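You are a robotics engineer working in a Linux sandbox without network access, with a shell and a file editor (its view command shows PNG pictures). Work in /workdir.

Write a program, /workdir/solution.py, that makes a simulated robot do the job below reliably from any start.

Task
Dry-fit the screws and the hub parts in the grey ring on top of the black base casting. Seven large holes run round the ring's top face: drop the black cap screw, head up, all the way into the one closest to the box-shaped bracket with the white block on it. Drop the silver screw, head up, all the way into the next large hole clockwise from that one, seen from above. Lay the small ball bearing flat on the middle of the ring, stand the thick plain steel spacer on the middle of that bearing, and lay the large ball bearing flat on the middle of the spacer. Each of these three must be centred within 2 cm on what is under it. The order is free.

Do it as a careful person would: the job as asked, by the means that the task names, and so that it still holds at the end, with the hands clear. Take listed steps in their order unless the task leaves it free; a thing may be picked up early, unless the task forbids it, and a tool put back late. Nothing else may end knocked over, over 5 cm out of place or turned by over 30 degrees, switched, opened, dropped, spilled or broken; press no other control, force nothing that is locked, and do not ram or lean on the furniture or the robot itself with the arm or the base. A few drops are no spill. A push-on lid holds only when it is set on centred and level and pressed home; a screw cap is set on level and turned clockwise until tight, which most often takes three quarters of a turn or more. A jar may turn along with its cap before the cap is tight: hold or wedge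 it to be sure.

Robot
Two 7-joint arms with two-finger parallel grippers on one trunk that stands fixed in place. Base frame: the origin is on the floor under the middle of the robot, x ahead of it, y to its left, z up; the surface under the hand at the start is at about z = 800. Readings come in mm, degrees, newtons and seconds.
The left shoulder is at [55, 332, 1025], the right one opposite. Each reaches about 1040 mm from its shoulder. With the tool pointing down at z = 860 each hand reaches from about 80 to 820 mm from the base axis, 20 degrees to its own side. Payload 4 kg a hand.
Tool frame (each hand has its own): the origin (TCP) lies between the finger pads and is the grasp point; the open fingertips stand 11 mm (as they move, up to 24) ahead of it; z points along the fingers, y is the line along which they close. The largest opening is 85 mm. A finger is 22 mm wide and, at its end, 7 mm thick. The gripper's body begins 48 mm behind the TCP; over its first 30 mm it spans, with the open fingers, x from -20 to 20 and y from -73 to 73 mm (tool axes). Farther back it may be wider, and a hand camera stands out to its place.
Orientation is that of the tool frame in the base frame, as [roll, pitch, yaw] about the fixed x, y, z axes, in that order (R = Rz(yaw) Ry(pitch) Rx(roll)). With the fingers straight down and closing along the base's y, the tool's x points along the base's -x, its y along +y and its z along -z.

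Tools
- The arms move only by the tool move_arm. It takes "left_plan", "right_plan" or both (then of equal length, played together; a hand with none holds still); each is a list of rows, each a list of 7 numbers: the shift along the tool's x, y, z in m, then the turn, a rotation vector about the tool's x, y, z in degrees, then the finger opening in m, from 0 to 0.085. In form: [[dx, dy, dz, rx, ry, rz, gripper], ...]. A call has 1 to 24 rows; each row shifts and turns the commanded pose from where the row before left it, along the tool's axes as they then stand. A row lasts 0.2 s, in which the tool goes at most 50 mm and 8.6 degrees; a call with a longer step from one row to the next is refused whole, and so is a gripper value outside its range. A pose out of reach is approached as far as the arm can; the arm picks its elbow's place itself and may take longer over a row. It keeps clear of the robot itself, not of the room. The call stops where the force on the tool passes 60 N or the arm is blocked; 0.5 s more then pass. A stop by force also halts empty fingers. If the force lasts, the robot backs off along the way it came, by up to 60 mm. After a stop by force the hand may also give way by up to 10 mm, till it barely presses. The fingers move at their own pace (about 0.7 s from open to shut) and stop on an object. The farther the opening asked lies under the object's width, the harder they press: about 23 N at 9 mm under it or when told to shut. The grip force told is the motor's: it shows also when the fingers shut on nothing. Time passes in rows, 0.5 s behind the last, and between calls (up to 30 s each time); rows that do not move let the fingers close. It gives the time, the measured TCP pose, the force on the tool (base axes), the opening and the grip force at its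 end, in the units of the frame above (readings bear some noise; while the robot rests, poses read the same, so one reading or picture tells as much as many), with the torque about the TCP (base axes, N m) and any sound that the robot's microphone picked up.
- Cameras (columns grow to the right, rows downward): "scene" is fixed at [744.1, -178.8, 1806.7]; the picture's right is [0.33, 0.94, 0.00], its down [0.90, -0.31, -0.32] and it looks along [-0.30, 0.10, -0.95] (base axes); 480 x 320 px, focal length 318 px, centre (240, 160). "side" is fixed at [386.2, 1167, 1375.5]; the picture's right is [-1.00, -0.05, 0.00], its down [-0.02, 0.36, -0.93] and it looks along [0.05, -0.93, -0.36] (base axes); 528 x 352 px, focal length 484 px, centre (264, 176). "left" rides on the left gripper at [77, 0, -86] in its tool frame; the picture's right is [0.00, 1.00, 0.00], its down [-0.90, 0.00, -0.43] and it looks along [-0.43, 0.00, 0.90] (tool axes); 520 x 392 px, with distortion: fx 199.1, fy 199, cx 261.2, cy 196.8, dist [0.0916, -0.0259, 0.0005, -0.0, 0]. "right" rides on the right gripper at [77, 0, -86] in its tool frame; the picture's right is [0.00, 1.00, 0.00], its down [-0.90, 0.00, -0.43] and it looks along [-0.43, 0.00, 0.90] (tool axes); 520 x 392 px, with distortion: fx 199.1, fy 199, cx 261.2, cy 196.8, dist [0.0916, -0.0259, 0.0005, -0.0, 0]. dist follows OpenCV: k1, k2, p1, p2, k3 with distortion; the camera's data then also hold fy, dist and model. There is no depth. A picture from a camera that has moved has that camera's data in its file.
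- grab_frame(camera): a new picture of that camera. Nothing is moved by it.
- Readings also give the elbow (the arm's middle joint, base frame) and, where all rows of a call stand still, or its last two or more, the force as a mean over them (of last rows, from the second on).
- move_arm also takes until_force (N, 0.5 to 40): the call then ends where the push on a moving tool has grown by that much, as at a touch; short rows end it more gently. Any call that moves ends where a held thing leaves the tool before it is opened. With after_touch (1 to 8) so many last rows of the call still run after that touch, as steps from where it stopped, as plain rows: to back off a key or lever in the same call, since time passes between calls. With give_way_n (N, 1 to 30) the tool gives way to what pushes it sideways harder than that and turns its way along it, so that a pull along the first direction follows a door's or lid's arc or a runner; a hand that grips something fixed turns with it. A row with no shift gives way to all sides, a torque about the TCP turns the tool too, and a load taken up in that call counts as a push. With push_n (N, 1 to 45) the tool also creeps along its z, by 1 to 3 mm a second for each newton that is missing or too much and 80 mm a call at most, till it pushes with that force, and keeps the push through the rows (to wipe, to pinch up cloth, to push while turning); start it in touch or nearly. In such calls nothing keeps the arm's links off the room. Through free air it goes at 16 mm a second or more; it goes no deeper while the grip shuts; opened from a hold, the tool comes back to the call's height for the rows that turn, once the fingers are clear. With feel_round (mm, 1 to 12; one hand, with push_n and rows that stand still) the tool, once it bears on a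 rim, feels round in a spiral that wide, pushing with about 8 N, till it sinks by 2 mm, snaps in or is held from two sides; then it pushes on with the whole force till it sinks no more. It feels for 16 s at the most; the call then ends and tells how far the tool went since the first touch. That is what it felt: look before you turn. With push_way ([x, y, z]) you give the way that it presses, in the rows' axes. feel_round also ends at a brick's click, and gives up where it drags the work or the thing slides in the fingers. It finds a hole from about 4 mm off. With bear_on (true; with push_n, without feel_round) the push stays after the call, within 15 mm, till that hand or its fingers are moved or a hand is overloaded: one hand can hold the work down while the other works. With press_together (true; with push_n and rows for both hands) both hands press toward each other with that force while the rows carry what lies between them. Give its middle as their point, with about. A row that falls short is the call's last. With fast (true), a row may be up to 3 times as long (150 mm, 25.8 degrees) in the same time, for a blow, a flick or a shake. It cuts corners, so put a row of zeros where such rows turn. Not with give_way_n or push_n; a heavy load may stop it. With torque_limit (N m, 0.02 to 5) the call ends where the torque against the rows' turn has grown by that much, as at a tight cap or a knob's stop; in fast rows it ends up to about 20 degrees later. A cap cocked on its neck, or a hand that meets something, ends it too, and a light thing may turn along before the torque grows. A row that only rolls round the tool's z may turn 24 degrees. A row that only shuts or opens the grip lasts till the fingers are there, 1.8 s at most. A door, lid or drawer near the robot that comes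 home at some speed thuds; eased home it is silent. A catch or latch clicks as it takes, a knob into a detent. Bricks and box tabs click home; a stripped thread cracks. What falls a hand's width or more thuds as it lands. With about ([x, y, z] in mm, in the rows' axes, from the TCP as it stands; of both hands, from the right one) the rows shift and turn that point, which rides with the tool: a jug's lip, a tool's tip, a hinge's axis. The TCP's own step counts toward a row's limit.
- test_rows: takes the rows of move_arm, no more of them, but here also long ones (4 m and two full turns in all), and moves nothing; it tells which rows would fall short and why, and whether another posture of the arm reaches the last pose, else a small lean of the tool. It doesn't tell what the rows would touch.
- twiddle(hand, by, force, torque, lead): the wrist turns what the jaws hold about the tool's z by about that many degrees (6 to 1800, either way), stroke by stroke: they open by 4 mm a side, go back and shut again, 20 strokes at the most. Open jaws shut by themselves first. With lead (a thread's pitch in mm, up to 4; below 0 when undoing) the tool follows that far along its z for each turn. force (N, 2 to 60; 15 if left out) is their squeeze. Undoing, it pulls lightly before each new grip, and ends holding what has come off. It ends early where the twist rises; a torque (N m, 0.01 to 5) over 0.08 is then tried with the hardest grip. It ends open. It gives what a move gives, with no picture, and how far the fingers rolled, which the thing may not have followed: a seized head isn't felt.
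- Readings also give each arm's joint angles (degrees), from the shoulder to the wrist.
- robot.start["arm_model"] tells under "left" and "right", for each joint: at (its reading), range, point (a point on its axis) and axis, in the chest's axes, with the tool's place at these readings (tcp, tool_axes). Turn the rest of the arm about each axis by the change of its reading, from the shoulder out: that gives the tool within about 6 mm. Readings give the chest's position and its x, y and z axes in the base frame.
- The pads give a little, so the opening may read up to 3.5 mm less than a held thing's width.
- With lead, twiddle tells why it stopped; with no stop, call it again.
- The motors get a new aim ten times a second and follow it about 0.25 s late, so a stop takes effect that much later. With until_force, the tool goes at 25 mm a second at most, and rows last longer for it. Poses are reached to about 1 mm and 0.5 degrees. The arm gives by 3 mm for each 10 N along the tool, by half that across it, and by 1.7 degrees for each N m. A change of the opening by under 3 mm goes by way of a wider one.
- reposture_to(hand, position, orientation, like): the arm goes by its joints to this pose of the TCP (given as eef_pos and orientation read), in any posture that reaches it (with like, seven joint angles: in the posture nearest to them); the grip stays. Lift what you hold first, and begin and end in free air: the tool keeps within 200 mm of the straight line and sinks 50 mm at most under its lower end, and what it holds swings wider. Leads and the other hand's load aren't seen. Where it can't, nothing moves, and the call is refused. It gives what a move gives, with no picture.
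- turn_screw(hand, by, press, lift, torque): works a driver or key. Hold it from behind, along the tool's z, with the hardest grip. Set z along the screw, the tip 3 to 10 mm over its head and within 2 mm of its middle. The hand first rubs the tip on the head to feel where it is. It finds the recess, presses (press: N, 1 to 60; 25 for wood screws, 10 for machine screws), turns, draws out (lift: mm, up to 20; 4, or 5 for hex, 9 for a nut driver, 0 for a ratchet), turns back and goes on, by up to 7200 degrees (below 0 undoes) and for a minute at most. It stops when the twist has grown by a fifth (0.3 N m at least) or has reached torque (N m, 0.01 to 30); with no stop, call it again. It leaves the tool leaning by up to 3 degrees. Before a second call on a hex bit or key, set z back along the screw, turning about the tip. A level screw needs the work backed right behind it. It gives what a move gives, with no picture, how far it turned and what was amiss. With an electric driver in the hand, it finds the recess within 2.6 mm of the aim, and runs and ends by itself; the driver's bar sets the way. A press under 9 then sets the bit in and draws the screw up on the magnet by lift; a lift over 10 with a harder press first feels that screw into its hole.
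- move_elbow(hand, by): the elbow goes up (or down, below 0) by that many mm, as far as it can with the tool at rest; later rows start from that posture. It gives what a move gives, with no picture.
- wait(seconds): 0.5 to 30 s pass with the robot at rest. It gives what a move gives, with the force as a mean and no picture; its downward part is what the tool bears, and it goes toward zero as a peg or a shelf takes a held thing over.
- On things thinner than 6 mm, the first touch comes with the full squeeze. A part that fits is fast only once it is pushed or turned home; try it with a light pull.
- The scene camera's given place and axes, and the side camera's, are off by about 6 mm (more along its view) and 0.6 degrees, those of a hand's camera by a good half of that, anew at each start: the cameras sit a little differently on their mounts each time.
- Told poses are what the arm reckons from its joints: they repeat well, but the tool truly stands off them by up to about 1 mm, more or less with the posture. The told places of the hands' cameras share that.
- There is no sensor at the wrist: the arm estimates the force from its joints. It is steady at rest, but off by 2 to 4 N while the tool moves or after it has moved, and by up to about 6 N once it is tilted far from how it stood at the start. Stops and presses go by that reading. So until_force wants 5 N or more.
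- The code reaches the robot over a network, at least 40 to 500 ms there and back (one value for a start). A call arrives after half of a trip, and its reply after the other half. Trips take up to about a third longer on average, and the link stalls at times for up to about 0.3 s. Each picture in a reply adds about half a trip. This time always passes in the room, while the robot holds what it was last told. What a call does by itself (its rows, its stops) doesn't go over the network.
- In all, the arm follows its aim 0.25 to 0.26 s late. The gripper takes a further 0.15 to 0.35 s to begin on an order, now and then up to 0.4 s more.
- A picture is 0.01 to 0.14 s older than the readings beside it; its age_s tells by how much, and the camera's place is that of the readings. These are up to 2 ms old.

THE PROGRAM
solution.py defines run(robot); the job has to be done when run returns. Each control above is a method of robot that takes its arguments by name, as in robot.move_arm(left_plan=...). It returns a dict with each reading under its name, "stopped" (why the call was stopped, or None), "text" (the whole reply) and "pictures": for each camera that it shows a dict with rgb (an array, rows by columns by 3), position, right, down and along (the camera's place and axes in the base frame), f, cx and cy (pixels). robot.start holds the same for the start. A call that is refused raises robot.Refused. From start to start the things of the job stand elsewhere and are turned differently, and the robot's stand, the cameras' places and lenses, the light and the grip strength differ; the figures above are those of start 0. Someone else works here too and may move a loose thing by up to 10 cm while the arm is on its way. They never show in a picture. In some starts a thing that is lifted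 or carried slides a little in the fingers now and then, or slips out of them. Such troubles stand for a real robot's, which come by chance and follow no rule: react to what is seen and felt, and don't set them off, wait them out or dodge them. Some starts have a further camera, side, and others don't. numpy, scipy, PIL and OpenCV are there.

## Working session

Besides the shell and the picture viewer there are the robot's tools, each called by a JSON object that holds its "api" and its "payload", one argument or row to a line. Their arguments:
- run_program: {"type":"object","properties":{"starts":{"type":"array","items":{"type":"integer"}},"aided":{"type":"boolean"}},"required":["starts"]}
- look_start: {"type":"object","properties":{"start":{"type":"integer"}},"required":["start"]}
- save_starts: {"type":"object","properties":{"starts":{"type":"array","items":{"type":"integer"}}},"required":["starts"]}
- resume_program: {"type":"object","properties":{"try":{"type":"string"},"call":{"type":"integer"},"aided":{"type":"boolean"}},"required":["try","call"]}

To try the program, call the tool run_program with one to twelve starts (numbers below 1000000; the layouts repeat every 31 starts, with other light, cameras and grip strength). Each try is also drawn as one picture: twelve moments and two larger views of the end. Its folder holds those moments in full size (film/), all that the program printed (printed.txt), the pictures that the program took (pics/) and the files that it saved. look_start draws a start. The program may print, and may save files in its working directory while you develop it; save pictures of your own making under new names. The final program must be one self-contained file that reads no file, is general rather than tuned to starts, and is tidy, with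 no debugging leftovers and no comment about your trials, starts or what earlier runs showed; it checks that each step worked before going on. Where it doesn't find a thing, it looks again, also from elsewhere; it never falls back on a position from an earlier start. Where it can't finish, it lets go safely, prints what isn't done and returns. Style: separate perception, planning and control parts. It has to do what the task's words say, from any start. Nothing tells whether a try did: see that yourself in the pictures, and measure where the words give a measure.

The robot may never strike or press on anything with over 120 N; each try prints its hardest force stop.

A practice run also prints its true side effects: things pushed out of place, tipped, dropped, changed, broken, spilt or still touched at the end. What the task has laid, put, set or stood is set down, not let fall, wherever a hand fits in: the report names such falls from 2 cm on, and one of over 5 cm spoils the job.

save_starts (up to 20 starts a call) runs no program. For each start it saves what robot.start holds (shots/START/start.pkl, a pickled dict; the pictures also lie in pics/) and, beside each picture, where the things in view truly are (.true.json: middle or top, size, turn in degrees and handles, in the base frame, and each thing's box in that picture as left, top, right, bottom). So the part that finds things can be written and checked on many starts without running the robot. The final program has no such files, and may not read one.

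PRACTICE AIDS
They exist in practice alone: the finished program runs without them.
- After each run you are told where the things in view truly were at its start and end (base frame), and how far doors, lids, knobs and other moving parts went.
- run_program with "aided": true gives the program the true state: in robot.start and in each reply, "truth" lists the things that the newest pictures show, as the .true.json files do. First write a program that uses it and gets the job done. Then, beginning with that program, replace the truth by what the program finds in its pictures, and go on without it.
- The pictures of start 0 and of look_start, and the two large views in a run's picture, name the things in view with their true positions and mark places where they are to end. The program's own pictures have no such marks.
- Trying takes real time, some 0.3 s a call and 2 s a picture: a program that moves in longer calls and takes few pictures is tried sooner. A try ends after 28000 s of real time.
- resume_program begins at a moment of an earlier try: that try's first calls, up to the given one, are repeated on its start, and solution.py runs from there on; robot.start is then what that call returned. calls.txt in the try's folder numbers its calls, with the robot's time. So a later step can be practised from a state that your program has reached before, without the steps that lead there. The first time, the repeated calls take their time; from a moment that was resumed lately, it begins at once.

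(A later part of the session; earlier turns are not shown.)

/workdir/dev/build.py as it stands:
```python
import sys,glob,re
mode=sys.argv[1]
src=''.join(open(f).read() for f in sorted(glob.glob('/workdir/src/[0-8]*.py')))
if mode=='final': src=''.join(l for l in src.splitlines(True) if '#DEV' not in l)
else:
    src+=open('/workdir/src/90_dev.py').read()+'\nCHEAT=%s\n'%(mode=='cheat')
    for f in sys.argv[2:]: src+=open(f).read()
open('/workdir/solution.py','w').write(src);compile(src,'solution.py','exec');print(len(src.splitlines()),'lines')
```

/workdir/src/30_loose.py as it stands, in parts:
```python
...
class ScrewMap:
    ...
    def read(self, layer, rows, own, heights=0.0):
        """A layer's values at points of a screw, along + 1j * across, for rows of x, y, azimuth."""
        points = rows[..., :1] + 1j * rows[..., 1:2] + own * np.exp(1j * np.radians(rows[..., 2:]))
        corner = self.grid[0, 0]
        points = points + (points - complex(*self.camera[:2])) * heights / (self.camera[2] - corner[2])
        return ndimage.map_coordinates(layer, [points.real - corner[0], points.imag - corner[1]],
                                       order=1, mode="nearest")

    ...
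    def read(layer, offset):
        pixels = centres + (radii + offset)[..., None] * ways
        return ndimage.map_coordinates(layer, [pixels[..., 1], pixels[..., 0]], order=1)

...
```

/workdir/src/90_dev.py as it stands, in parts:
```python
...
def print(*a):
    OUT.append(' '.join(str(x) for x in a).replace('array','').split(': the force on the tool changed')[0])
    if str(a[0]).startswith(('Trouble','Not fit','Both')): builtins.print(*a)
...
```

{"api": "run_program", "payload": {
  "starts": [311,622,933,1244,1555,1866,2177,2488,3113,3424,3735,4046],
  "aided": true
}}

```text
start 311: the program ran to its end; ended at 354 s after 180 calls; force stops 0; side effects: none; picture: runs/022_start311/film.png
truly, at the start (base frame, mm): cap screw middle [498.0, 51.0, 806.0], turned -90.0 degrees; front ring hole top [600.0, -200.0, 1108.0], turned -90.0 degrees; zinc screw middle [532.0, 150.0, 805.0], turned -90.0 degrees; front left ring hole top [635.0, -139.0, 1108.0], turned -90.0 degrees; small ball bearing middle [350.0, 3.0, 807.0], turned 150.0 degrees; gear ring face top [670.0, -200.0, 1134.0], turned -90.0 degrees; large steel spacer middle [235.0, -47.0, 817.0], turned -113.0 degrees; large ball bearing middle [367.0, 319.0, 809.0], turned -109.0 degrees; route card middle [540.0, 320.0, 801.0], turned -86.0 degrees; base casting middle [667.0, -200.0, 967.0], turned -90.0 degrees; oil bottle cap middle [720.0, 190.0, 1003.0], turned -90.0 degrees; pin tray middle [493.0, 550.0, 812.0], turned -90.0 degrees; pre-inked stamp middle [700.0, 350.0, 834.0], turned -90.0 degrees; oil bottle middle [720.0, 190.0, 904.0], turned -90.0 degrees
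truly, at the end (base frame, mm): cap screw middle [600.0, -201.0, 1131.0], turned -35.0 degrees; front ring hole top [600.0, -200.0, 1108.0], turned -90.0 degrees; zinc screw middle [634.0, -140.0, 1127.0], turned 19.0 degrees; front left ring hole top [635.0, -139.0, 1108.0], turned -90.0 degrees; small ball bearing middle [669.0, -199.0, 1131.0], turned 155.0 degrees; gear ring face top [670.0, -200.0, 1134.0], turned -90.0 degrees; large steel spacer middle [670.0, -198.0, 1156.0], turned 120.0 degrees; large ball bearing middle [671.0, -198.0, 1182.0], turned -163.0 degrees; base casting middle [667.0, -200.0, 967.0], turned -90.0 degrees
Both screws and the three hub parts are fitted.

start 622: the program ran to its end; ended at 369 s after 195 calls; force stops 0; side effects: none; picture: runs/022_start622/film.png
truly, at the start (base frame, mm): cap screw middle [498.0, 51.0, 806.0], turned -90.0 degrees; front ring hole top [600.0, -200.0, 1108.0], turned -90.0 degrees; zinc screw middle [532.0, 150.0, 805.0], turned -90.0 degrees; front left ring hole top [635.0, -139.0, 1108.0], turned -90.0 degrees; small ball bearing middle [335.0, -14.0, 807.0], turned 126.0 degrees; gear ring face top [670.0, -200.0, 1134.0], turned -90.0 degrees; large steel spacer middle [239.0, -8.0, 817.0], turned 180.0 degrees; large ball bearing middle [268.0, 140.0, 809.0], turned -21.0 degrees; route card middle [540.0, 320.0, 801.0], turned -86.0 degrees; base casting middle [667.0, -200.0, 967.0], turned -90.0 degrees; oil bottle cap middle [720.0, 190.0, 1003.0], turned -90.0 degrees; pin tray middle [493.0, 550.0, 812.0], turned -90.0 degrees; pre-inked stamp middle [700.0, 350.0, 834.0], turned -90.0 degrees; oil bottle middle [720.0, 190.0, 904.0], turned -90.0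 degrees
truly, at the end (base frame, mm): cap screw middle [600.0, -199.0, 1131.0], turned -50.0 degrees; front ring hole top [600.0, -200.0, 1108.0], turned -90.0 degrees; zinc screw middle [636.0, -140.0, 1127.0], turned 28.0 degrees; front left ring hole top [635.0, -139.0, 1108.0], turned -90.0 degrees; small ball bearing middle [670.0, -199.0, 1131.0], turned 156.0 degrees; gear ring face top [670.0, -200.0, 1134.0], turned -90.0 degrees; large steel spacer middle [669.0, -199.0, 1156.0], turned 68.0 degrees; large ball bearing middle [668.0, -199.0, 1182.0], turned -60.0 degrees; base casting middle [667.0, -200.0, 967.0], turned -90.0 degrees
Trouble: the large bearing has slipped out of the fingers.
Both screws and the three hub parts are fitted.

start 933: the program ran to its end; ended at 320 s after 177 calls; force stops 0; side effects: none; picture: runs/022_start933/film.png
truly, at the start (base frame, mm): cap screw middle [498.0, 51.0, 806.0], turned -90.0 degrees; front ring hole top [600.0, -200.0, 1108.0], turned -90.0 degrees; zinc screw middle [532.0, 150.0, 805.0], turned -90.0 degrees; front left ring hole top [635.0, -139.0, 1108.0], turned -90.0 degrees; small ball bearing middle [315.0, -70.0, 807.0], turned 43.0 degrees; gear ring face top [670.0, -200.0, 1134.0], turned -90.0 degrees; large steel spacer middle [338.0, 140.0, 817.0], turned 113.0 degrees; large ball bearing middle [415.0, 347.0, 809.0], turned -148.0 degrees; route card middle [540.0, 320.0, 801.0], turned -86.0 degrees; base casting middle [667.0, -200.0, 967.0], turned -90.0 degrees; oil bottle cap middle [720.0, 190.0, 1003.0], turned -90.0 degrees; pin tray middle [493.0, 550.0, 812.0], turned -90.0 degrees; pre-inked stamp middle [700.0, 350.0, 834.0], turned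 -90.0 degrees; oil bottle middle [720.0, 190.0, 904.0], turned -90.0 degrees
truly, at the end (base frame, mm): cap screw middle [600.0, -199.0, 1131.0], turned -35.0 degrees; front ring hole top [600.0, -200.0, 1108.0], turned -90.0 degrees; zinc screw middle [634.0, -139.0, 1127.0], turned 25.0 degrees; front left ring hole top [635.0, -139.0, 1108.0], turned -90.0 degrees; small ball bearing middle [670.0, -199.0, 1131.0], turned 83.0 degrees; gear ring face top [670.0, -200.0, 1134.0], turned -90.0 degrees; large steel spacer middle [669.0, -200.0, 1156.0], turned 71.0 degrees; large ball bearing middle [671.0, -200.0, 1182.0], turned 161.0 degrees; base casting middle [667.0, -200.0, 967.0], turned -90.0 degrees
Both screws and the three hub parts are fitted.

start 1244: the program ran to its end; ended at 300 s after 173 calls; force stops 0; side effects: none; picture: runs/022_start1244/film.png
truly, at the start (base frame, mm): cap screw middle [498.0, 1.0, 806.0], turned -90.0 degrees; front ring hole top [600.0, -250.0, 1108.0], turned -90.0 degrees; zinc screw middle [532.0, 100.0, 805.0], turned -90.0 degrees; front left ring hole top [635.0, -189.0, 1108.0], turned -90.0 degrees; small ball bearing middle [432.0, -27.0, 807.0], turned 88.0 degrees; gear ring face top [670.0, -250.0, 1134.0], turned -90.0 degrees; large steel spacer middle [254.0, 97.0, 817.0], turned 116.0 degrees; large ball bearing middle [440.0, 242.0, 809.0], turned 171.0 degrees; base casting middle [667.0, -250.0, 967.0], turned -90.0 degrees; route card middle [540.0, 270.0, 801.0], turned -86.0 degrees; pin tray middle [493.0, 500.0, 812.0], turned -90.0 degrees; oil bottle cap middle [720.0, 140.0, 1003.0], turned -90.0 degrees; pre-inked stamp middle [700.0, 300.0, 834.0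], turned -90.0 degrees
truly, at the end (base frame, mm): cap screw middle [601.0, -250.0, 1131.0], turned -39.0 degrees; front ring hole top [600.0, -250.0, 1108.0], turned -90.0 degrees; zinc screw middle [635.0, -189.0, 1127.0], turned 15.0 degrees; front left ring hole top [635.0, -189.0, 1108.0], turned -90.0 degrees; small ball bearing middle [670.0, -247.0, 1131.0], turned 107.0 degrees; gear ring face top [670.0, -250.0, 1134.0], turned -90.0 degrees; large steel spacer middle [670.0, -247.0, 1156.0], turned 29.0 degrees; large ball bearing middle [671.0, -247.0, 1182.0], turned 122.0 degrees; base casting middle [667.0, -250.0, 967.0], turned -90.0 degrees
Both screws and the three hub parts are fitted.

start 1555: the program ran to its end; ended at 387 s after 233 calls; force stops 0; side effects: none; picture: runs/022_start1555/film.png
truly, at the start (base frame, mm): cap screw middle [498.0, 1.0, 806.0], turned -90.0 degrees; front ring hole top [600.0, -250.0, 1108.0], turned -90.0 degrees; zinc screw middle [532.0, 100.0, 805.0], turned -90.0 degrees; front left ring hole top [635.0, -189.0, 1108.0], turned -90.0 degrees; small ball bearing middle [288.0, -321.0, 807.0], turned 149.0 degrees; gear ring face top [670.0, -250.0, 1134.0], turned -90.0 degrees; large steel spacer middle [273.0, 7.0, 817.0], turned -162.0 degrees; large ball bearing middle [277.0, 249.0, 809.0], turned 139.0 degrees; base casting middle [667.0, -250.0, 967.0], turned -90.0 degrees; route card middle [540.0, 270.0, 801.0], turned -86.0 degrees; pin tray middle [493.0, 500.0, 812.0], turned -90.0 degrees; oil bottle cap middle [720.0, 140.0, 1003.0], turned -90.0 degrees; pre-inked stamp middle [700.0, 300.0, 834.0], turned -90.0 degrees
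truly, at the end (base frame, mm): cap screw middle [600.0, -250.0, 1131.0], turned -57.0 degrees; front ring hole top [600.0, -250.0, 1108.0], turned -90.0 degrees; zinc screw middle [636.0, -188.0, 1127.0], turned 36.0 degrees; front left ring hole top [635.0, -189.0, 1108.0], turned -90.0 degrees; small ball bearing middle [671.0, -249.0, 1131.0], turned -65.0 degrees; gear ring face top [670.0, -250.0, 1134.0], turned -90.0 degrees; large steel spacer middle [670.0, -251.0, 1156.0], turned 88.0 degrees; large ball bearing middle [669.0, -251.0, 1182.0], turned 79.0 degrees; base casting middle [667.0, -250.0, 967.0], turned -90.0 degrees
Trouble: the small bearing has slipped out of the fingers.
Trouble: the small bearing has slipped out of the fingers.
Both screws and the three hub parts are fitted.

start 1866: the program ran to its end; ended at 285 s after 175 calls; force stops 0; side effects: none; picture: runs/022_start1866/film.png
truly, at the start (base frame, mm): cap screw middle [548.0, 51.0, 806.0], turned -90.0 degrees; front ring hole top [650.0, -200.0, 1108.0], turned -90.0 degrees; zinc screw middle [582.0, 150.0, 805.0], turned -90.0 degrees; front left ring hole top [685.0, -139.0, 1108.0], turned -90.0 degrees; small ball bearing middle [296.0, -167.0, 807.0], turned -151.0 degrees; gear ring face top [720.0, -200.0, 1134.0], turned -90.0 degrees; large steel spacer middle [342.0, 236.0, 817.0], turned -65.0 degrees; large ball bearing middle [400.0, 15.0, 809.0], turned -172.0 degrees; route card middle [590.0, 320.0, 801.0], turned -86.0 degrees; base casting middle [717.0, -200.0, 967.0], turned -90.0 degrees; pin tray middle [543.0, 550.0, 812.0], turned -90.0 degrees; oil bottle cap middle [770.0, 190.0, 1003.0], turned -90.0 degrees
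truly, at the end (base frame, mm): cap screw middle [650.0, -199.0, 1131.0], turned -16.0 degrees; front ring hole top [650.0, -200.0, 1108.0], turned -90.0 degrees; zinc screw middle [685.0, -138.0, 1127.0], turned 11.0 degrees; front left ring hole top [685.0, -139.0, 1108.0], turned -90.0 degrees; small ball bearing middle [719.0, -200.0, 1131.0], turned -85.0 degrees; gear ring face top [720.0, -200.0, 1134.0], turned -90.0 degrees; large steel spacer middle [719.0, -200.0, 1156.0], turned -117.0 degrees; large ball bearing middle [720.0, -201.0, 1182.0], turned 155.0 degrees
Both screws and the three hub parts are fitted.

start 2177: the program ran to its end; ended at 304 s after 173 calls; force stops 0; side effects: none; picture: runs/022_start2177/film.png
truly, at the start (base frame, mm): cap screw middle [498.0, 101.0, 806.0], turned -90.0 degrees; front ring hole top [600.0, -150.0, 1108.0], turned -90.0 degrees; zinc screw middle [532.0, 200.0, 805.0], turned -90.0 degrees; front left ring hole top [635.0, -89.0, 1108.0], turned -90.0 degrees; small ball bearing middle [406.0, -134.0, 807.0], turned -154.0 degrees; gear ring face top [670.0, -150.0, 1134.0], turned -90.0 degrees; large steel spacer middle [395.0, 78.0, 817.0], turned -85.0 degrees; large ball bearing middle [422.0, 216.0, 809.0], turned 129.0 degrees; route card middle [540.0, 370.0, 801.0], turned -86.0 degrees; oil bottle cap middle [720.0, 240.0, 1003.0], turned -90.0 degrees; base casting middle [667.0, -150.0, 967.0], turned -90.0 degrees; pin tray middle [493.0, 600.0, 812.0], turned -90.0 degrees; oil bottle middle [720.0, 240.0, 904.0], turned -90.0 degrees; pre-inked stamp middle [700.0, 400.0, 834.0], turned -90.0 degrees
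truly, at the end (base frame, mm): cap screw middle [601.0, -150.0, 1131.0], turned -21.0 degrees; front ring hole top [600.0, -150.0, 1108.0], turned -90.0 degrees; zinc screw middle [635.0, -89.0, 1127.0], turned 11.0 degrees; front left ring hole top [635.0, -89.0, 1108.0], turned -90.0 degrees; small ball bearing middle [670.0, -149.0, 1131.0], turned -107.0 degrees; gear ring face top [670.0, -150.0, 1134.0], turned -90.0 degrees; large steel spacer middle [671.0, -149.0, 1156.0], turned -119.0 degrees; large ball bearing middle [671.0, -148.0, 1182.0], turned 89.0 degrees; base casting middle [667.0, -150.0, 967.0], turned -90.0 degrees
Both screws and the three hub parts are fitted.

start 2488: the program ran to its end; ended at 274 s after 183 calls; force stops 0; side effects: none; picture: runs/022_start2488/film.png
truly, at the start (base frame, mm): cap screw middle [498.0, 101.0, 806.0], turned -90.0 degrees; front ring hole top [600.0, -150.0, 1108.0], turned -90.0 degrees; zinc screw middle [532.0, 200.0, 805.0], turned -90.0 degrees; front left ring hole top [635.0, -89.0, 1108.0], turned -90.0 degrees; small ball bearing middle [375.0, -113.0, 807.0], turned -44.0 degrees; gear ring face top [670.0, -150.0, 1134.0], turned -90.0 degrees; large steel spacer middle [331.0, 258.0, 817.0], turned 17.0 degrees; large ball bearing middle [363.0, 384.0, 809.0], turned -160.0 degrees; route card middle [540.0, 370.0, 801.0], turned -86.0 degrees; oil bottle cap middle [720.0, 240.0, 1003.0], turned -90.0 degrees; base casting middle [667.0, -150.0, 967.0], turned -90.0 degrees; pin tray middle [493.0, 600.0, 812.0], turned -90.0 degrees; oil bottle middle [720.0, 240.0, 904.0], turned -90.0 degrees; pre-inked stamp middle [700.0, 400.0, 834.0], turned -90.0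 degrees
truly, at the end (base frame, mm): cap screw middle [600.0, -150.0, 1131.0], turned -40.0 degrees; front ring hole top [600.0, -150.0, 1108.0], turned -90.0 degrees; zinc screw middle [635.0, -89.0, 1127.0], turned 1.0 degrees; front left ring hole top [635.0, -89.0, 1108.0], turned -90.0 degrees; small ball bearing middle [670.0, -147.0, 1131.0], turned 1.0 degrees; gear ring face top [670.0, -150.0, 1134.0], turned -90.0 degrees; large steel spacer middle [670.0, -148.0, 1156.0], turned -33.0 degrees; large ball bearing middle [670.0, -148.0, 1182.0], turned 150.0 degrees; base casting middle [667.0, -150.0, 967.0], turned -90.0 degrees
Both screws and the three hub parts are fitted.

start 3113: the program ran to its end; ended at 330 s after 179 calls; force stops 0; side effects: none; picture: runs/022_start3113/film.png
truly, at the start (base frame, mm): cap screw middle [498.0, 51.0, 806.0], turned -90.0 degrees; front ring hole top [600.0, -200.0, 1108.0], turned -90.0 degrees; zinc screw middle [532.0, 150.0, 805.0], turned -90.0 degrees; front left ring hole top [635.0, -139.0, 1108.0], turned -90.0 degrees; small ball bearing middle [366.0, -335.0, 807.0], turned -136.0 degrees; gear ring face top [670.0, -200.0, 1134.0], turned -90.0 degrees; large steel spacer middle [413.0, -170.0, 817.0], turned -96.0 degrees; large ball bearing middle [341.0, 405.0, 809.0], turned 113.0 degrees; route card middle [540.0, 320.0, 801.0], turned -86.0 degrees; base casting middle [667.0, -200.0, 967.0], turned -90.0 degrees; oil bottle cap middle [720.0, 190.0, 1003.0], turned -90.0 degrees; pin tray middle [493.0, 550.0, 812.0], turned -90.0 degrees; pre-inked stamp middle [700.0, 350.0, 834.0], turned -90.0 degrees; oil bottle middle [720.0, 190.0, 904.0], turned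 -90.0 degrees
truly, at the end (base frame, mm): cap screw middle [601.0, -199.0, 1131.0], turned -35.0 degrees; front ring hole top [600.0, -200.0, 1108.0], turned -90.0 degrees; zinc screw middle [635.0, -139.0, 1127.0], turned 26.0 degrees; front left ring hole top [635.0, -139.0, 1108.0], turned -90.0 degrees; small ball bearing middle [670.0, -199.0, 1131.0], turned -33.0 degrees; gear ring face top [670.0, -200.0, 1134.0], turned -90.0 degrees; large steel spacer middle [671.0, -198.0, 1156.0], turned -58.0 degrees; large ball bearing middle [670.0, -199.0, 1182.0], turned 57.0 degrees; base casting middle [667.0, -200.0, 967.0], turned -90.0 degrees
Both screws and the three hub parts are fitted.

start 3424: the program ran to its end; ended at 297 s after 173 calls; force stops 0; side effects: none; picture: runs/022_start3424/film.png
truly, at the start (base frame, mm): cap screw middle [498.0, 51.0, 806.0], turned -90.0 degrees; front ring hole top [600.0, -200.0, 1108.0], turned -90.0 degrees; zinc screw middle [532.0, 150.0, 805.0], turned -90.0 degrees; front left ring hole top [635.0, -139.0, 1108.0], turned -90.0 degrees; small ball bearing middle [344.0, -63.0, 807.0], turned -178.0 degrees; gear ring face top [670.0, -200.0, 1134.0], turned -90.0 degrees; large steel spacer middle [382.0, -153.0, 817.0], turned -154.0 degrees; large ball bearing middle [351.0, 27.0, 809.0], turned -164.0 degrees; route card middle [540.0, 320.0, 801.0], turned -86.0 degrees; base casting middle [667.0, -200.0, 967.0], turned -90.0 degrees; oil bottle cap middle [720.0, 190.0, 1003.0], turned -90.0 degrees; pin tray middle [493.0, 550.0, 812.0], turned -90.0 degrees; pre-inked stamp middle [700.0, 350.0, 834.0], turned -90.0 degrees; oil bottle middle [720.0, 190.0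, 904.0], turned -90.0 degrees
truly, at the end (base frame, mm): cap screw middle [600.0, -200.0, 1131.0], turned -38.0 degrees; front ring hole top [600.0, -200.0, 1108.0], turned -90.0 degrees; zinc screw middle [635.0, -139.0, 1127.0], turned 14.0 degrees; front left ring hole top [635.0, -139.0, 1108.0], turned -90.0 degrees; small ball bearing middle [670.0, -198.0, 1131.0], turned 91.0 degrees; gear ring face top [670.0, -200.0, 1134.0], turned -90.0 degrees; large steel spacer middle [671.0, -197.0, 1156.0], turned -101.0 degrees; large ball bearing middle [670.0, -197.0, 1182.0], turned -172.0 degrees; base casting middle [667.0, -200.0, 967.0], turned -90.0 degrees
Both screws and the three hub parts are fitted.

start 3735: the program ran to its end; ended at 489 s after 309 calls; force stops 0; side effects: none; picture: runs/022_start3735/film.png
truly, at the start (base frame, mm): cap screw middle [498.0, 101.0, 806.0], turned -90.0 degrees; front ring hole top [600.0, -150.0, 1108.0], turned -90.0 degrees; zinc screw middle [532.0, 200.0, 805.0], turned -90.0 degrees; front left ring hole top [635.0, -89.0, 1108.0], turned -90.0 degrees; small ball bearing middle [423.0, -187.0, 807.0], turned -124.0 degrees; gear ring face top [670.0, -150.0, 1134.0], turned -90.0 degrees; large steel spacer middle [255.0, 180.0, 817.0], turned 136.0 degrees; large ball bearing middle [311.0, 463.0, 809.0], turned 46.0 degrees; route card middle [540.0, 370.0, 801.0], turned -86.0 degrees; oil bottle cap middle [720.0, 240.0, 1003.0], turned -90.0 degrees; base casting middle [667.0, -150.0, 967.0], turned -90.0 degrees; pin tray middle [493.0, 600.0, 812.0], turned -90.0 degrees; oil bottle middle [720.0, 240.0, 904.0], turned -90.0 degrees; pre-inked stamp middle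 [700.0, 400.0, 834.0], turned -90.0 degrees
truly, at the end (base frame, mm): cap screw middle [600.0, -150.0, 1131.0], turned -9.0 degrees; front ring hole top [600.0, -150.0, 1108.0], turned -90.0 degrees; zinc screw middle [634.0, -89.0, 1127.0], turned 44.0 degrees; front left ring hole top [635.0, -89.0, 1108.0], turned -90.0 degrees; small ball bearing middle [669.0, -148.0, 1131.0], turned -55.0 degrees; gear ring face top [670.0, -150.0, 1134.0], turned -90.0 degrees; large steel spacer middle [668.0, -148.0, 1156.0], turned 71.0 degrees; large ball bearing middle [668.0, -148.0, 1182.0], turned -12.0 degrees; base casting middle [667.0, -150.0, 967.0], turned -90.0 degrees
Trouble: the small bearing has slipped out of the fingers.
Trouble: the small bearing has slipped out of the fingers.
Trouble: the spacer has slipped out of the fingers.
Trouble: the spacer has slipped out of the fingers.
Trouble: the spacer has slipped out of the fingers.
Both screws and the three hub parts are fitted.

start 4046: the program ran to its end; ended at 438 s after 278 calls; force stops 0; side effects: none; picture: runs/022_start4046/film.png
truly, at the start (base frame, mm): cap screw middle [498.0, 1.0, 806.0], turned -90.0 degrees; front ring hole top [600.0, -250.0, 1108.0], turned -90.0 degrees; zinc screw middle [532.0, 100.0, 805.0], turned -90.0 degrees; front left ring hole top [635.0, -189.0, 1108.0], turned -90.0 degrees; small ball bearing middle [314.0, -320.0, 807.0], turned -87.0 degrees; gear ring face top [670.0, -250.0, 1134.0], turned -90.0 degrees; large steel spacer middle [250.0, -129.0, 817.0], turned -35.0 degrees; large ball bearing middle [404.0, 255.0, 809.0], turned 149.0 degrees; base casting middle [667.0, -250.0, 967.0], turned -90.0 degrees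; route card middle [540.0, 270.0, 801.0], turned -86.0 degrees; pin tray middle [493.0, 500.0, 812.0], turned -90.0 degrees; oil bottle cap middle [720.0, 140.0, 1003.0], turned -90.0 degrees; pre-inked stamp middle [700.0, 300.0, 834.0], turned -90.0 degrees
truly, at the end (base frame, mm): cap screw middle [600.0, -250.0, 1131.0], turned -20.0 degrees; front ring hole top [600.0, -250.0, 1108.0], turned -90.0 degrees; zinc screw middle [635.0, -189.0, 1127.0], turned 1.0 degrees; front left ring hole top [635.0, -189.0, 1108.0], turned -90.0 degrees; small ball bearing middle [671.0, -250.0, 1131.0], turned 87.0 degrees; gear ring face top [670.0, -250.0, 1134.0], turned -90.0 degrees; large steel spacer middle [671.0, -250.0, 1156.0], turned -174.0 degrees; large ball bearing middle [671.0, -251.0, 1182.0], turned 88.0 degrees; base casting middle [667.0, -250.0, 967.0], turned -90.0 degrees
Trouble: the small bearing has slipped out of the fingers.
Trouble: the small bearing has slipped out of the fingers.
Trouble: the small bearing has slipped out of the fingers.
Trouble: the large bearing has slipped out of the fingers.
Both screws and the three hub parts are fitted.
```

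```bash
cd /workdir && cat > dev/margins.py <<'EOF'
import sys,glob,re
for d in sorted(sum((glob.glob(f'/workdir/runs/{p}_*') for p in sys.argv[1:]),[])):
    t=open(d+'/dev.txt').read().replace('np.float64','').replace('np.float32','')
    f=lambda p:' '.join(x[:4] for x in re.findall(p,t))
    print(d.split('start')[1],'hang',f(r'hanging (?:None|\(.*?\), [-\d.e]+\)) ([-\d.]+)'),'| stand',f(r'standing \S+ (\S+)'),'| rub',t.count('felt round ['),'| spot',f(r'spot [a-z ]+ \[\(\(\[.*?\]\), ([-\d.]+)'),'| touch',f(r'touch \w+ (\S+)'),'| pics',t.count('picture '),'short',t.count('fall short'))
EOF
python dev/margins.py 022
```

```text
1244 hang 0.76 0.91 | stand 0.63 0.58 | rub 0 | spot 0.98 0.99 0.54 0.70 0.98 0.99 | touch 0.83 0.75 1.74 | pics 29 short 0
1555 hang 0.80 0.94 | stand 0.64 0.70 | rub 0 | spot 0.46 0.98 0.97 0.54 0.58 0.48 0.98 | touch 0.82 0.85 9.53 | pics 40 short 0
1866 hang 0.79 0.90 | stand 0.63 0.77 | rub 0 | spot 0.98 0.98 0.49 0.67 0.97 0.99 | touch -0.4 -0.7 1.21 | pics 30 short 0
2177 hang 0.59 0.92 | stand 0.66 0.69 | rub 0 | spot 0.97 0.97 0.53 0.70 0.97 0.98 | touch 1.28 0.49 0.79 | pics 30 short 0
2488 hang 0.67 0.86 | stand 0.62 0.68 | rub 0 | spot 0.98 0.95 0.50 0.54 0.94 0.97 | touch 0.84 4.27 -0.3 | pics 32 short 0
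311 hang 0.73 0.88 | stand 0.59 0.69 | rub 0 | spot 0.98 0.98 0.59 0.56 0.99 0.98 | touch -1.5 -0.9 -0.6 | pics 31 short 0
3113 hang 0.76 0.89 | stand 0.58 0.70 | rub 0 | spot 0.98 0.98 0.56 0.73 0.99 0.98 | touch 1.04 0.98 2.46 | pics 31 short 0
3424 hang 0.67 0.88 | stand 0.61 0.61 | rub 0 | spot 0.98 0.98 0.53 0.55 0.99 0.98 | touch 0.05 0.89 0.57 | pics 30 short 0
3735 hang 0.80 0.88 | stand 0.61 0.64 | rub 1 | spot 0.92 0.97 0.62 0.64 0.99 0.98 | touch 4.37 2.92 1.50 | pics 53 short 0
4046 hang 0.76 0.90 0.89 | stand 0.59 0.67 | rub 0 | spot 0.98 0.98 0.41 0.70 0.99 0.99 | touch 2.84 1.27 2.15 | pics 48 short 0
622 hang 0.79 0.88 | stand 0.67 0.68 | rub 1 | spot 0.98 0.98 0.47 0.72 0.92 0.98 | touch 0.64 2.57 4.37 | pics 32 short 0
933 hang 0.76 0.93 | stand 0.64 0.83 | rub 0 | spot 0.97 0.98 0.44 0.66 0.98 0.99 | touch 2.44 0.25 -0.4 | pics 31 short 0
```

```bash
cd /workdir && python dev/build.py final && wc -l solution.py && grep -n -i -E "DEV|pickle|truth|open\(|imwrite|savez" solution.py | head -20; python -c "import ast;ast.parse(open('solution.py').read());print('ok')"; diff dev/solution_v1.py solution.py
```

```text
1547 lines
1547 solution.py
ok
39,42d38
< def angle_between(axes, other):
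<     return float(np.degrees(Rotation.from_matrix(axes.T @ other).magnitude()))
< 
< 
1355c1351,1352
<         arm, scene = self.right, self.scene
---
>         """Fetch a screw and drop it into its hole, unless an earlier attempt has left it there."""
>         scene = self.scene
1414a1412
>         """Lower a held screw into its hole as far as the fingers leave room."""
1432a1431
>         """Fetch a hub part and set it on the stack. A spacer held the wrong way up is regrasped."""
```

```bash
cd /workdir && sed -n 1,520p solution.py
```

```text
"""Dry-fit two screws and a bearing-spacer-bearing stack on the ring of the base casting.

The right hand fetches and sets every thing; the left hand lends its camera while a screw is
lined up with its hole. Lengths are in mm and angles in degrees, in the base frame unless said
otherwise. The file has four parts: perception, planning, control and the job itself.
"""
import copy
import functools
import itertools
from dataclasses import dataclass

import cv2
import numpy as np
from scipy import ndimage, optimize
from scipy.spatial.transform import Rotation

UP = np.array([0.0, 0.0, 1.0])


def turn(axis, angle):
    return Rotation.from_euler(axis, angle, degrees=True).as_matrix()


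def heading(azimuth):
    """The level unit vector(s) at that azimuth."""
    a = np.radians(azimuth)
    return np.stack([np.cos(a), np.sin(a), np.zeros_like(a)], -1)


def azimuth_of(vector):
    return float(np.degrees(np.arctan2(vector[1], vector[0])))


def nearest_turn(angle, middle):
    """The same angle, within half a turn of middle."""
    return middle + (angle - middle + 180) % 360 - 180


def level_distance(a, b):
    return float(np.hypot(a[0] - b[0], a[1] - b[1]))


# ------------------------------------------------------------------------------------------------
# Shapes of the hand and of the things
# ------------------------------------------------------------------------------------------------

OPEN = 85.0
FINGER_WIDTH = 22.0
PAD_LENGTH = 39.5
PAD_SIDE_Y = np.array([1.6, 6.9])  # the light side of a pad, outward from its gripping face
CAMERA_PLACE = np.array([77.0, 0.0, -86.0])
CAMERA_AXES = turn("z", 90) @ turn("x", -25.5)

BENCH_Z = 800.0
BENCH_LOW, BENCH_HIGH = np.array([170.0, -460.0]), np.array([720.0, 600.0])  # as far as it is searched
RING_HEIGHT = 334.0
HUB_DEPTH = 10.0
HOLE_DEPTH = 26.0
# Holes in the ring's face as x, y, radius about its middle: the seven large ones come first.
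RING_HOLES = np.array([
    [-70.0, 0.0, 5.5], [-35.0, 61.0, 5.5], [41.0, 57.0, 5.5], [71.0, 2.0, 6.5], [65.5, -27.0, 6.5],
    [29.5, -64.0, 5.5], [-35.0, -61.0, 5.5], [-52.0, 15.0, 3.4], [-30.0, 45.0, 3.4],
    [5.5, 54.0, 3.4], [39.0, 38.0, 3.4], [54.0, 4.0, 3.4], [44.0, -32.0, 3.4], [13.0, -53.0, 3.4],
    [-23.5, -49.0, 3.4], [-49.5, -22.5, 3.4]])
LARGE_HOLES = 7
# The casting, from the middle of the ring's face, with its bracket toward -x: the top of the white
# block, round solids as radius and top, and boxes as middle (x, y), half size (x, y) and top.
WHITE_BLOCK = np.array([-152.0, 16.0, -99.0])
CASTING_ROUNDS = ((92, 0), (115, -20), (145, -260))
CASTING_BOXES = ((-152, 16, 17, 30, -99), (-140, 16, 35, 120, -129), (0, 0, 197, 200, -309))


@dataclass(frozen=True)
class HubPart:
    name: str
    width: float     # where it is gripped
    radius: float    # at its widest
    height: float
    grip_low: float  # the height of the fingers' lowest corner above its foot
    edges: tuple     # circles on its top: radius, and 1 if lighter outside, -1 inside, 0 either
    plain: tuple     # radii at which its top shows no circle
    sure: float      # the score from which a sighting counts

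    def fills(self, opening):
        return self.width - 4 < opening < 2 * self.radius + 2.5


@dataclass(frozen=True)
class Screw:
    name: str
    width: float    # of the head
    head: float     # the head's length
    shank: float    # the shank's width
    length: float   # over all
    leeway: float   # how far it may lean and still go into its hole
    black: bool
    sure: float     # the score from which a sighting counts

    def fills(self, opening):
        return abs(opening - self.width) < 2.1

    @property
    def radius(self):
        return self.length / 2

    @property
    def height(self):
        return self.width

    @property
    def stem(self):
        """From the middle of the head to the tip."""
        return self.length - self.head / 2

    @property
    def droop(self):
        """The slope from head to tip as it lies on a bench."""
        return float(np.degrees((self.width - self.shank) / 2 / (self.length - self.head)))


CAP_SCREW = Screw("black cap screw", 16.0, 10.0, 10.0, 45.0, 2.8, True, 0.6)
SILVER_SCREW = Screw("silver screw", 12.5, 8.0, 8.0, 38.0, 6.0, False, 0.68)
SMALL_BEARING = HubPart("small bearing", 51.0, 26.0, 15.0, 3.0, ((16.8, -1), (22.0, 1)), (), 0.88)
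SPACER = HubPart("spacer", 53.0, 29.0, 34.0, 11.0, ((10.5, 0), (26.7, 0)), (17.0, 20.5), 0.45)
LARGE_BEARING = HubPart("large bearing", 78.5, 40.0, 18.0, 3.0, ((26.4, -1), (34.2, 1)), (), 0.88)
STACK = (SMALL_BEARING, SPACER, LARGE_BEARING)
# The spacer's flange and body, each as its radius and its ends about the spacer's middle.
SPACER_STEPS = ((29.0, (-17, -8)), (26.7, (-8, 17)))
LYING = 95.0  # how far the spacer leans when it is on its side
FAINT = 0.65  # the share of a sure score from which a sighting is worth a closer look


def finger_reach(opening):
    """How far the fingertips stand ahead of the TCP: they swing forward as they shut."""
    return float(np.sqrt(57.15 ** 2 - (opening / 2 - 5.5) ** 2)) - 32.6


def finger_corner(opening):
    """The point midway between the fingertips' corners that are lowest when the hand is tilted up."""
    return np.array([-FINGER_WIDTH / 2, 0, finger_reach(opening)])


# ------------------------------------------------------------------------------------------------
# Perception
# ------------------------------------------------------------------------------------------------

class View:
    """A picture with the pose and lens of its camera."""

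    def __init__(self, picture):
        self.rgb = np.asarray(picture["rgb"], np.float32)
        self.grey = self.rgb.mean(axis=2)
        self.log = np.log(self.grey + 15)
        self.warmth = np.log((self.rgb[..., 0] + 15) / (self.rgb[..., 2] + 15))
        self.clear = np.ones_like(self.grey)
        self.place = np.array(picture["position"], float)
        axes = np.array([picture["right"], picture["down"], picture["along"]], float).T
        self.axes = Rotation.from_matrix(axes).as_matrix()
        self.focal = np.array([picture["f"], picture.get("fy", picture["f"])], float)
        self.centre = np.array([picture["cx"], picture["cy"]], float)
        self.distortion = np.array(picture.get("dist", np.zeros(5)), float)

    def posed(self, place, axes):
        """The same picture, taken to be from another camera pose."""
        view = copy.copy(self)
        view.place, view.axes = place, axes
        return view

    def project(self, points):
        """Pixels of points; those behind or far beside the camera land outside the picture."""
        local = (np.asarray(points, float) - self.place) @ self.axes
        depth = np.maximum(local[..., 2], 1e-3)
        x, y = np.clip(local[..., 0] / depth, -9, 9), np.clip(local[..., 1] / depth, -9, 9)
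        k1, k2, p1, p2, k3 = self.distortion
        r2 = np.minimum(x * x + y * y, 3.0)
        gain = 1 + r2 * (k1 + r2 * (k2 + r2 * k3))
        bent = [x * gain + 2 * p1 * x * y + p2 * (r2 + 2 * x * x),
                y * gain + 2 * p2 * x * y + p1 * (r2 + 2 * y * y)]
        return np.stack(bent, -1) * self.focal + self.centre

    def sample(self, layer, points):
        """Values of one of this view's layers (grey, log, clear, ...) at points in space."""
        pixels = self.project(points)
        return ndimage.map_coordinates(layer, [pixels[..., 1], pixels[..., 0]], order=1,
                                       mode="nearest")

    def sees(self, points):
        """Which points lie in the picture and not behind the fingers."""
        pixels = self.project(points)
        return ndimage.map_coordinates(self.clear, [pixels[..., 1], pixels[..., 0]], order=0) > 0.5

    def pixel_size(self, point):
        return max(float((point - self.place) @ self.axes[:, 2]), 50.0) / self.focal[0]


def level_grid(low, high, z, step):
    """Points of a level plane; rows run along x and columns along y."""
    x, y = np.meshgrid(np.arange(low[0], high[0], step), np.arange(low[1], high[1], step),
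                       indexing="ij")
    return np.stack([x, y, np.full(x.shape, z)], -1).astype(float)


def lattice(*values):
    """Every combination of the given values, one to a row."""
    return np.stack(np.meshgrid(*values, indexing="ij"), -1).reshape(-1, len(values)).astype(float)


def climb(score, start, steps, rounds=6):
    """Maximise score, a function of many rows of parameters, on ever finer lattices."""
    best, steps = np.array(start, float), np.array(steps, float)
    around = lattice(*[(0, -1, 1, -2, 2)] * len(best))
    for _ in range(rounds):
        rows = best + around * steps
        scores = score(rows)
        best, steps = rows[np.argmax(scores)], steps / 2
    return best, float(scores.max())


def peaks(score, spacing, count):
    """Indices of the highest local maxima of a map."""
    rows, columns = np.nonzero((score == ndimage.maximum_filter(score, spacing)) & (score > 0))
    order = np.argsort(-score[rows, columns])[:count]
    return list(zip(rows[order], columns[order]))


# The hand in its own camera

def pad_edges(opening):
    """Pairs of tool-frame points just inside and just outside the light side of both pads."""
    inner, outer = opening / 2 + PAD_SIDE_Y
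    back = finger_reach(opening) - PAD_LENGTH
    edges = [(inner, back + z, 1, 0) for z in np.linspace(3, 30, 12)]
    edges += [(outer, back + z, -1, 0) for z in np.linspace(3, 23, 8)]
    edges += [(y, back, 0, 1.5) for y in np.linspace(inner + 1, outer - 1, 6)]
    edges = np.array(edges + [(-y, z, -dy, dz) for y, z, dy, dz in edges])
    points = np.insert(edges[:, :2], 0, FINGER_WIDTH / 2, axis=1)
    inward = np.insert(edges[:, 2:], 0, 0, axis=1)
    return points, inward


def fit_camera_mount(view, opening, near=None):
    """The camera's place in the tool frame, from where it sees the pads; None if it doesn't."""
    points, inward = pad_edges(opening)
    view = view.posed(np.zeros(3), CAMERA_AXES)

    def contrast(places, gap):
        seen = points - places[:, None]
        step = view.sample(view.log, seen + gap * inward) - view.sample(view.log, seen - gap * inward)
        return np.tanh(step).mean(axis=1)

    if near is None:
        places = CAMERA_PLACE + lattice(*[np.arange(-10, 10.5)] * 3)
        near = places[np.argmax(contrast(places, 1.3))]
    place, score = climb(lambda places: contrast(places, 0.6), near, [0.5] * 3, rounds=5)
    return place if score > 0.25 else None


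def mask_hand(view, mount, opening):
    """Mark the pixels that the camera's own gripper covers."""
    own = view.posed(mount, CAMERA_AXES)
    half, tip = opening / 2, finger_reach(opening)
    finger = lattice((-12, 12), (half - 1, half + 14), (tip + 1, tip - 42))
    links = np.vstack([lattice((-19, 19), (half - 3, half + 32), (tip - 40, tip - 50)),
                       lattice((-19, 19), (8, 72), (-68,))])
    palm = lattice((-20, 20), (-36, 36), (-48, -70))
    for solid in (finger, links, finger * [1, -1, 1], links * [1, -1, 1], palm):
        outline = cv2.convexHull(own.project(solid).round().astype(np.int32))
        cv2.fillConvexPoly(view.clear, outline, 0)


# The ring

@dataclass
class Ring:
    middle: np.ndarray
    yaw: float

    def to_base(self, points):
        return np.asarray(points, float) @ turn("z", self.yaw).T + self.middle

    def to_own(self, points):
        return (np.asarray(points, float) - self.middle) @ turn("z", self.yaw)

    @property
    def holes(self):
        return self.to_base(RING_HOLES * [1, 1, 0])


def search_ring(view):
    """Likely poses of the ring, best first: where its pattern of holes fits dark spots."""
    step, pad = 2.0, 40
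    grid = level_grid((380, -620), (1000, 320), BENCH_Z + RING_HEIGHT, step)
    top = cv2.GaussianBlur(view.sample(view.log, grid), (0, 0), 0.8)
    around = [np.roll(top, np.round(5 * way[:2]).astype(int), (0, 1))
              for way in heading(np.arange(0, 360, 45))]
    spots = np.tanh(4 * np.maximum(np.min(around, axis=0) - top, 0)) * view.sees(grid)
    spots = np.pad(cv2.GaussianBlur(spots, (0, 0), 1.0), pad)
    best, best_yaw = np.zeros_like(top), np.zeros_like(top)
    for yaw in range(-180, 180, 3):
        shifts = np.round(Ring(np.zeros(3), yaw).holes[:, :2] / step).astype(int) + pad
        score = sum(spots[i:i + top.shape[0], j:j + top.shape[1]] for i, j in shifts)
        best_yaw[score > best] = yaw
        best = np.maximum(best, score)
    return [Ring(grid[index], float(best_yaw[index])) for index in peaks(best, 9, 3)]


def fit_hole(view, guess, radius, reach):
    """The middle of a dark hole near guess, or None where its rim isn't seen nearly all round."""
    spokes = heading(np.arange(0, 360, 15))
    if not view.sees(guess + radius * spokes).all():
        return None
    stretch = np.linalg.norm(view.project(guess + spokes) - view.project(guess), axis=1)
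    gap = np.clip(1.0 / stretch, 0.7, 0.6 * radius)[:, None]
    layer = np.sqrt(view.grey)

    def rim(shifts, layer):
        middles = guess + np.insert(shifts, 2, 0, axis=1)[:, None]
        return (view.sample(layer, middles + (radius + gap) * spokes)
                - view.sample(layer, middles + (radius - gap) * spokes))

    shifts = lattice(*[np.arange(-reach, reach + 0.1, 0.75)] * 2)
    start = shifts[np.argmax(np.tanh(2 * rim(shifts, view.log)).mean(axis=1))]
    shift, _ = climb(lambda rows: rim(rows, layer).mean(axis=1), start, [0.4, 0.4], rounds=5)
    if np.percentile(rim(shift[None], view.log), 20) < 0.08:
        return None
    return guess + np.append(shift, 0)


def slide_onto(view, ring):
    """The view with its camera shifted across its line of sight so that the holes fall on dark spots."""
    around = ring.holes[:, None] + (RING_HOLES[:, 2, None, None] + 3) * heading(np.arange(0, 360, 45))
    shifts = lattice(*[np.arange(-12, 12.5)] * 2) @ view.axes[:, :2].T
    depths = (view.sample(view.log, around - shifts[:, None, None]).min(axis=2)
              - view.sample(view.log, ring.holes - shifts[:, None]))
    best = np.argmax(np.tanh(np.maximum(depths, 0)).sum(axis=1))
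    return view.posed(view.place + shifts[best], view.axes)


def register(view, ring, skip=()):
    """The view with its camera pose corrected so that it shows the holes where ring has them.

    None if too few holes agree. Holes whose numbers are in skip are left out.
    """
    told, view = view, slide_onto(view, ring)

    def posed(change):
        return told.posed(told.place + change[:3],
                          Rotation.from_rotvec(change[3:], degrees=True).as_matrix() @ told.axes)

    for span, tolerance in ((4.5, 2.0), (2.25, 0.8)):
        pairs = [(hole, fit_hole(view, hole, radius, span))
                 for number, (hole, radius) in enumerate(zip(ring.holes, RING_HOLES[:, 2]))
                 if number not in skip]
        pairs = [(hole, view.project(seen)) for hole, seen in pairs if seen is not None]
        if len(pairs) < 5:
            return None
        holes, pixels = map(np.array, zip(*pairs))

        def misfit(change):
            return np.append((posed(change).project(holes) - pixels).ravel() / 0.15,
                             change / [8, 8, 8, 0.4, 0.4, 0.4])

        view = posed(optimize.least_squares(misfit, np.zeros(6), loss="soft_l1").x)
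        view.agreeing = int((np.linalg.norm(view.project(holes) - pixels, axis=1) < tolerance).sum())
        if view.agreeing < max(5, 0.6 * len(holes)):
            return None
    return view


def refine_ring(view, ring, least=8):
    """The ring's pose as this view's camera sees it, or None unless least holes bear it out."""
    fitted = register(view, ring)
    if fitted is None or fitted.agreeing < least:
        return None
    back = view.axes @ fitted.axes.T
    return Ring(view.place + back @ (ring.middle - fitted.place),
                azimuth_of(back @ heading(ring.yaw)))


def find_bracket(view, ring):
    """The azimuth from the ring's middle to the white block on the bracket; None if it isn't seen."""
    whiteness = view.rgb.min(axis=2) / np.percentile(view.grey, 99.5)
    yaws = np.arange(-180.0, 180.0)

    def patch(x, y):
        own = WHITE_BLOCK + lattice(x + np.array([-4, 0, 4]), y + np.array([-3, 0, 3]), (0,))
        points = np.array([Ring(ring.middle, yaw).to_base(own) for yaw in yaws])
        return np.where(view.sees(points).all(axis=1), view.sample(whiteness, points).mean(axis=1), np.nan)

    ends = np.minimum(patch(0, -20.5), patch(0, 20.5))
    beside = np.mean([patch(0, 0), patch(0, -48), patch(0, 48), patch(26, -20), patch(26, 20)], axis=0)
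    score = np.nan_to_num(ends - beside)
    if score.max() < 0.3:
        return None
    return float(yaws[np.argmax(score)]) + azimuth_of(WHITE_BLOCK)


# Loose things

@dataclass(eq=False)
class Sighting:
    foot: np.ndarray      # under the thing's middle, on what it rests on
    score: float
    azimuth: float = 0.0  # the way from a screw's tip to its head, or a lying spacer's foot to its top
    lean: float = 0.0     # of the spacer's axis from upright


def slope_field(view, grid, step):
    """Unit directions of the brightness slope on a grid, as complex numbers; 0 where it's flat."""
    top = cv2.GaussianBlur(view.sample(view.log, grid), (0, 0), 0.7)
    along_x, along_y = np.gradient(top, step)
    slope = along_x + 1j * along_y
    return slope / np.hypot(np.abs(slope), 0.025) * view.sees(grid)


def circle_votes(field, radius, order):
    """For each cell, the mean outward part of a field on the circle of that radius round it."""
    span = np.arange(-int(radius) - 3, int(radius) + 4)
    offset = span[:, None] + 1j * span
    weight = np.exp(-(np.abs(offset) - radius) ** 2 / 0.7)
    kernel = weight / weight.sum() * np.exp(1j * order * np.angle(offset))
    return sum(cv2.filter2D(part(field).astype(np.float32), -1, part(kernel).astype(np.float32),
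                            borderType=cv2.BORDER_CONSTANT) for part in (np.real, np.imag))


def find_part(view, part, low, high, floor):
    """Sightings, best first, of a hub part lying flat at the height floor, from low to high."""
    z = floor + part.height
    step = 1.0
    grid = level_grid(low - part.radius, high + part.radius, z, step)
    field = slope_field(view, grid, step)
    seen = view.sees(grid).astype(complex)

    def votes(radius, sign):
        share = np.maximum(circle_votes(seen, radius / step, 0), 0.7)
        if sign:
            return sign * circle_votes(field, radius / step, 1) / share
        return circle_votes(field ** 2, radius / step, 2) / share

    score = np.min([votes(*edge) for edge in part.edges], axis=0)
    for radius in part.plain:
        score -= 0.5 * np.maximum(votes(radius, 0), 0)
    return [Sighting(centre_part(view, part, grid[index]) - part.height * UP, float(score[index]))
            for index in peaks(score, 31, 3)]


def centre_part(view, part, top):
    """The middle of a part's top, to a fraction of a pixel."""
    spokes = heading(np.arange(0, 360, 6))
    gap = view.pixel_size(top)

    def sharpness(shifts):
        middles = top + np.insert(shifts, 2, 0, axis=1)[:, None]
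        total = 0
        for radius, sign in part.edges:
            rise = np.tanh(view.sample(view.log, middles + (radius + gap) * spokes)
                           - view.sample(view.log, middles + (radius - gap) * spokes))
            total = total + (sign * rise if sign else np.abs(rise)) @ view.sees(top + radius * spokes)
        return total

    return top + np.append(climb(sharpness, [0, 0], [0.4, 0.4], rounds=3)[0], 0)


def screw_outline(screw, along, across):
    """Distance outside a screw's outline; along runs from its middle toward its head."""
    across = np.abs(across)
    shank = np.maximum(np.abs(along) - screw.length / 2, across - screw.shank / 2)
    head = np.maximum(np.abs(along - (screw.length - screw.head) / 2) - screw.head / 2,
                      across - screw.width / 2)
    return np.minimum(shank, head)


def disc(width):
    return cv2.getStructuringElement(cv2.MORPH_ELLIPSE, (width, width))


class ScrewMap:
    """A level patch from above: how much each cell looks like a screw, and how unlike bare bench.

    The black screw is dark all over. The silver one is as light as the bench, but full of glints.
    """

    def __init__(self, view, screw, grid):
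        self.screw, self.grid, self.camera = screw, grid, view.place
        self.top = cv2.GaussianBlur(view.sample(view.log, grid), (0, 0), 0.7)
        ground = cv2.medianBlur(view.sample(view.grey, grid).astype(np.uint8), 37)
        relief = self.top - np.log(ground.astype(np.float32) + 15)
        if screw.black:
            like = np.clip((-relief - 0.3) / 0.5, 0, 1)
            busy = np.clip((np.abs(relief) - 0.2) / 0.4, 0, 1)
        else:
            rough = cv2.dilate(cv2.morphologyEx(self.top, cv2.MORPH_GRADIENT, disc(3)), disc(5))
            busy = np.clip(np.log(rough / 0.02 + 0.1) / 2, 0, 2)
            like = np.minimum(cv2.erode(busy, disc(7)), 1.2)
        tint = view.sample(view.warmth, grid) - np.median(view.warmth[view.clear > 0])
        other = ~view.sees(grid) | (np.abs(tint) > 0.5)
        self.like, self.busy = np.float32(np.where(other, 0, like)), np.float32(np.where(other, 1, busy))

    def guesses(self, count):
        """Rough middles and azimuths, as x, y, azimuth, of what is shaped most like the screw."""
        like, busy = (cv2.blur(layer, (3, 3))[::2, ::2] for layer in (self.like, self.busy))
        span = np.arange(-36, 37, 2)
        best, best_azimuth = np.zeros_like(like), np.zeros_like(like)
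        for azimuth in range(0, 360, 12):
            own = (span[:, None] + 1j * span) * np.exp(-1j * np.radians(azimuth))
            outside = screw_outline(self.screw, own.real, own.imag)
            body, margin = np.float32(outside < 0), np.float32((outside > 5) & (outside < 13))
            score = (cv2.filter2D(like, -1, body / body.sum())
                     - cv2.filter2D(busy, -1, margin / margin.sum()))
            best_azimuth[score > best] = azimuth
            best = np.maximum(best, score)
        return [(*self.grid[::2, ::2][index][:2], best_azimuth[index]) for index in peaks(best, 15, count)]

    def read(self, layer, rows, own, heights=0.0):
        """A layer's values at points of a screw, along + 1j * across, for rows of x, y, azimuth."""
        points = rows[..., :1] + 1j * rows[..., 1:2] + own * np.exp(1j * np.radians(rows[..., 2:]))
        corner = self.grid[0, 0]
        points = points + (points - complex(*self.camera[:2])) * heights / (self.camera[2] - corner[2])
        return ndimage.map_coordinates(layer, [points.real - corner[0], points.imag - corner[1]],
                                       order=1, mode="nearest")
```

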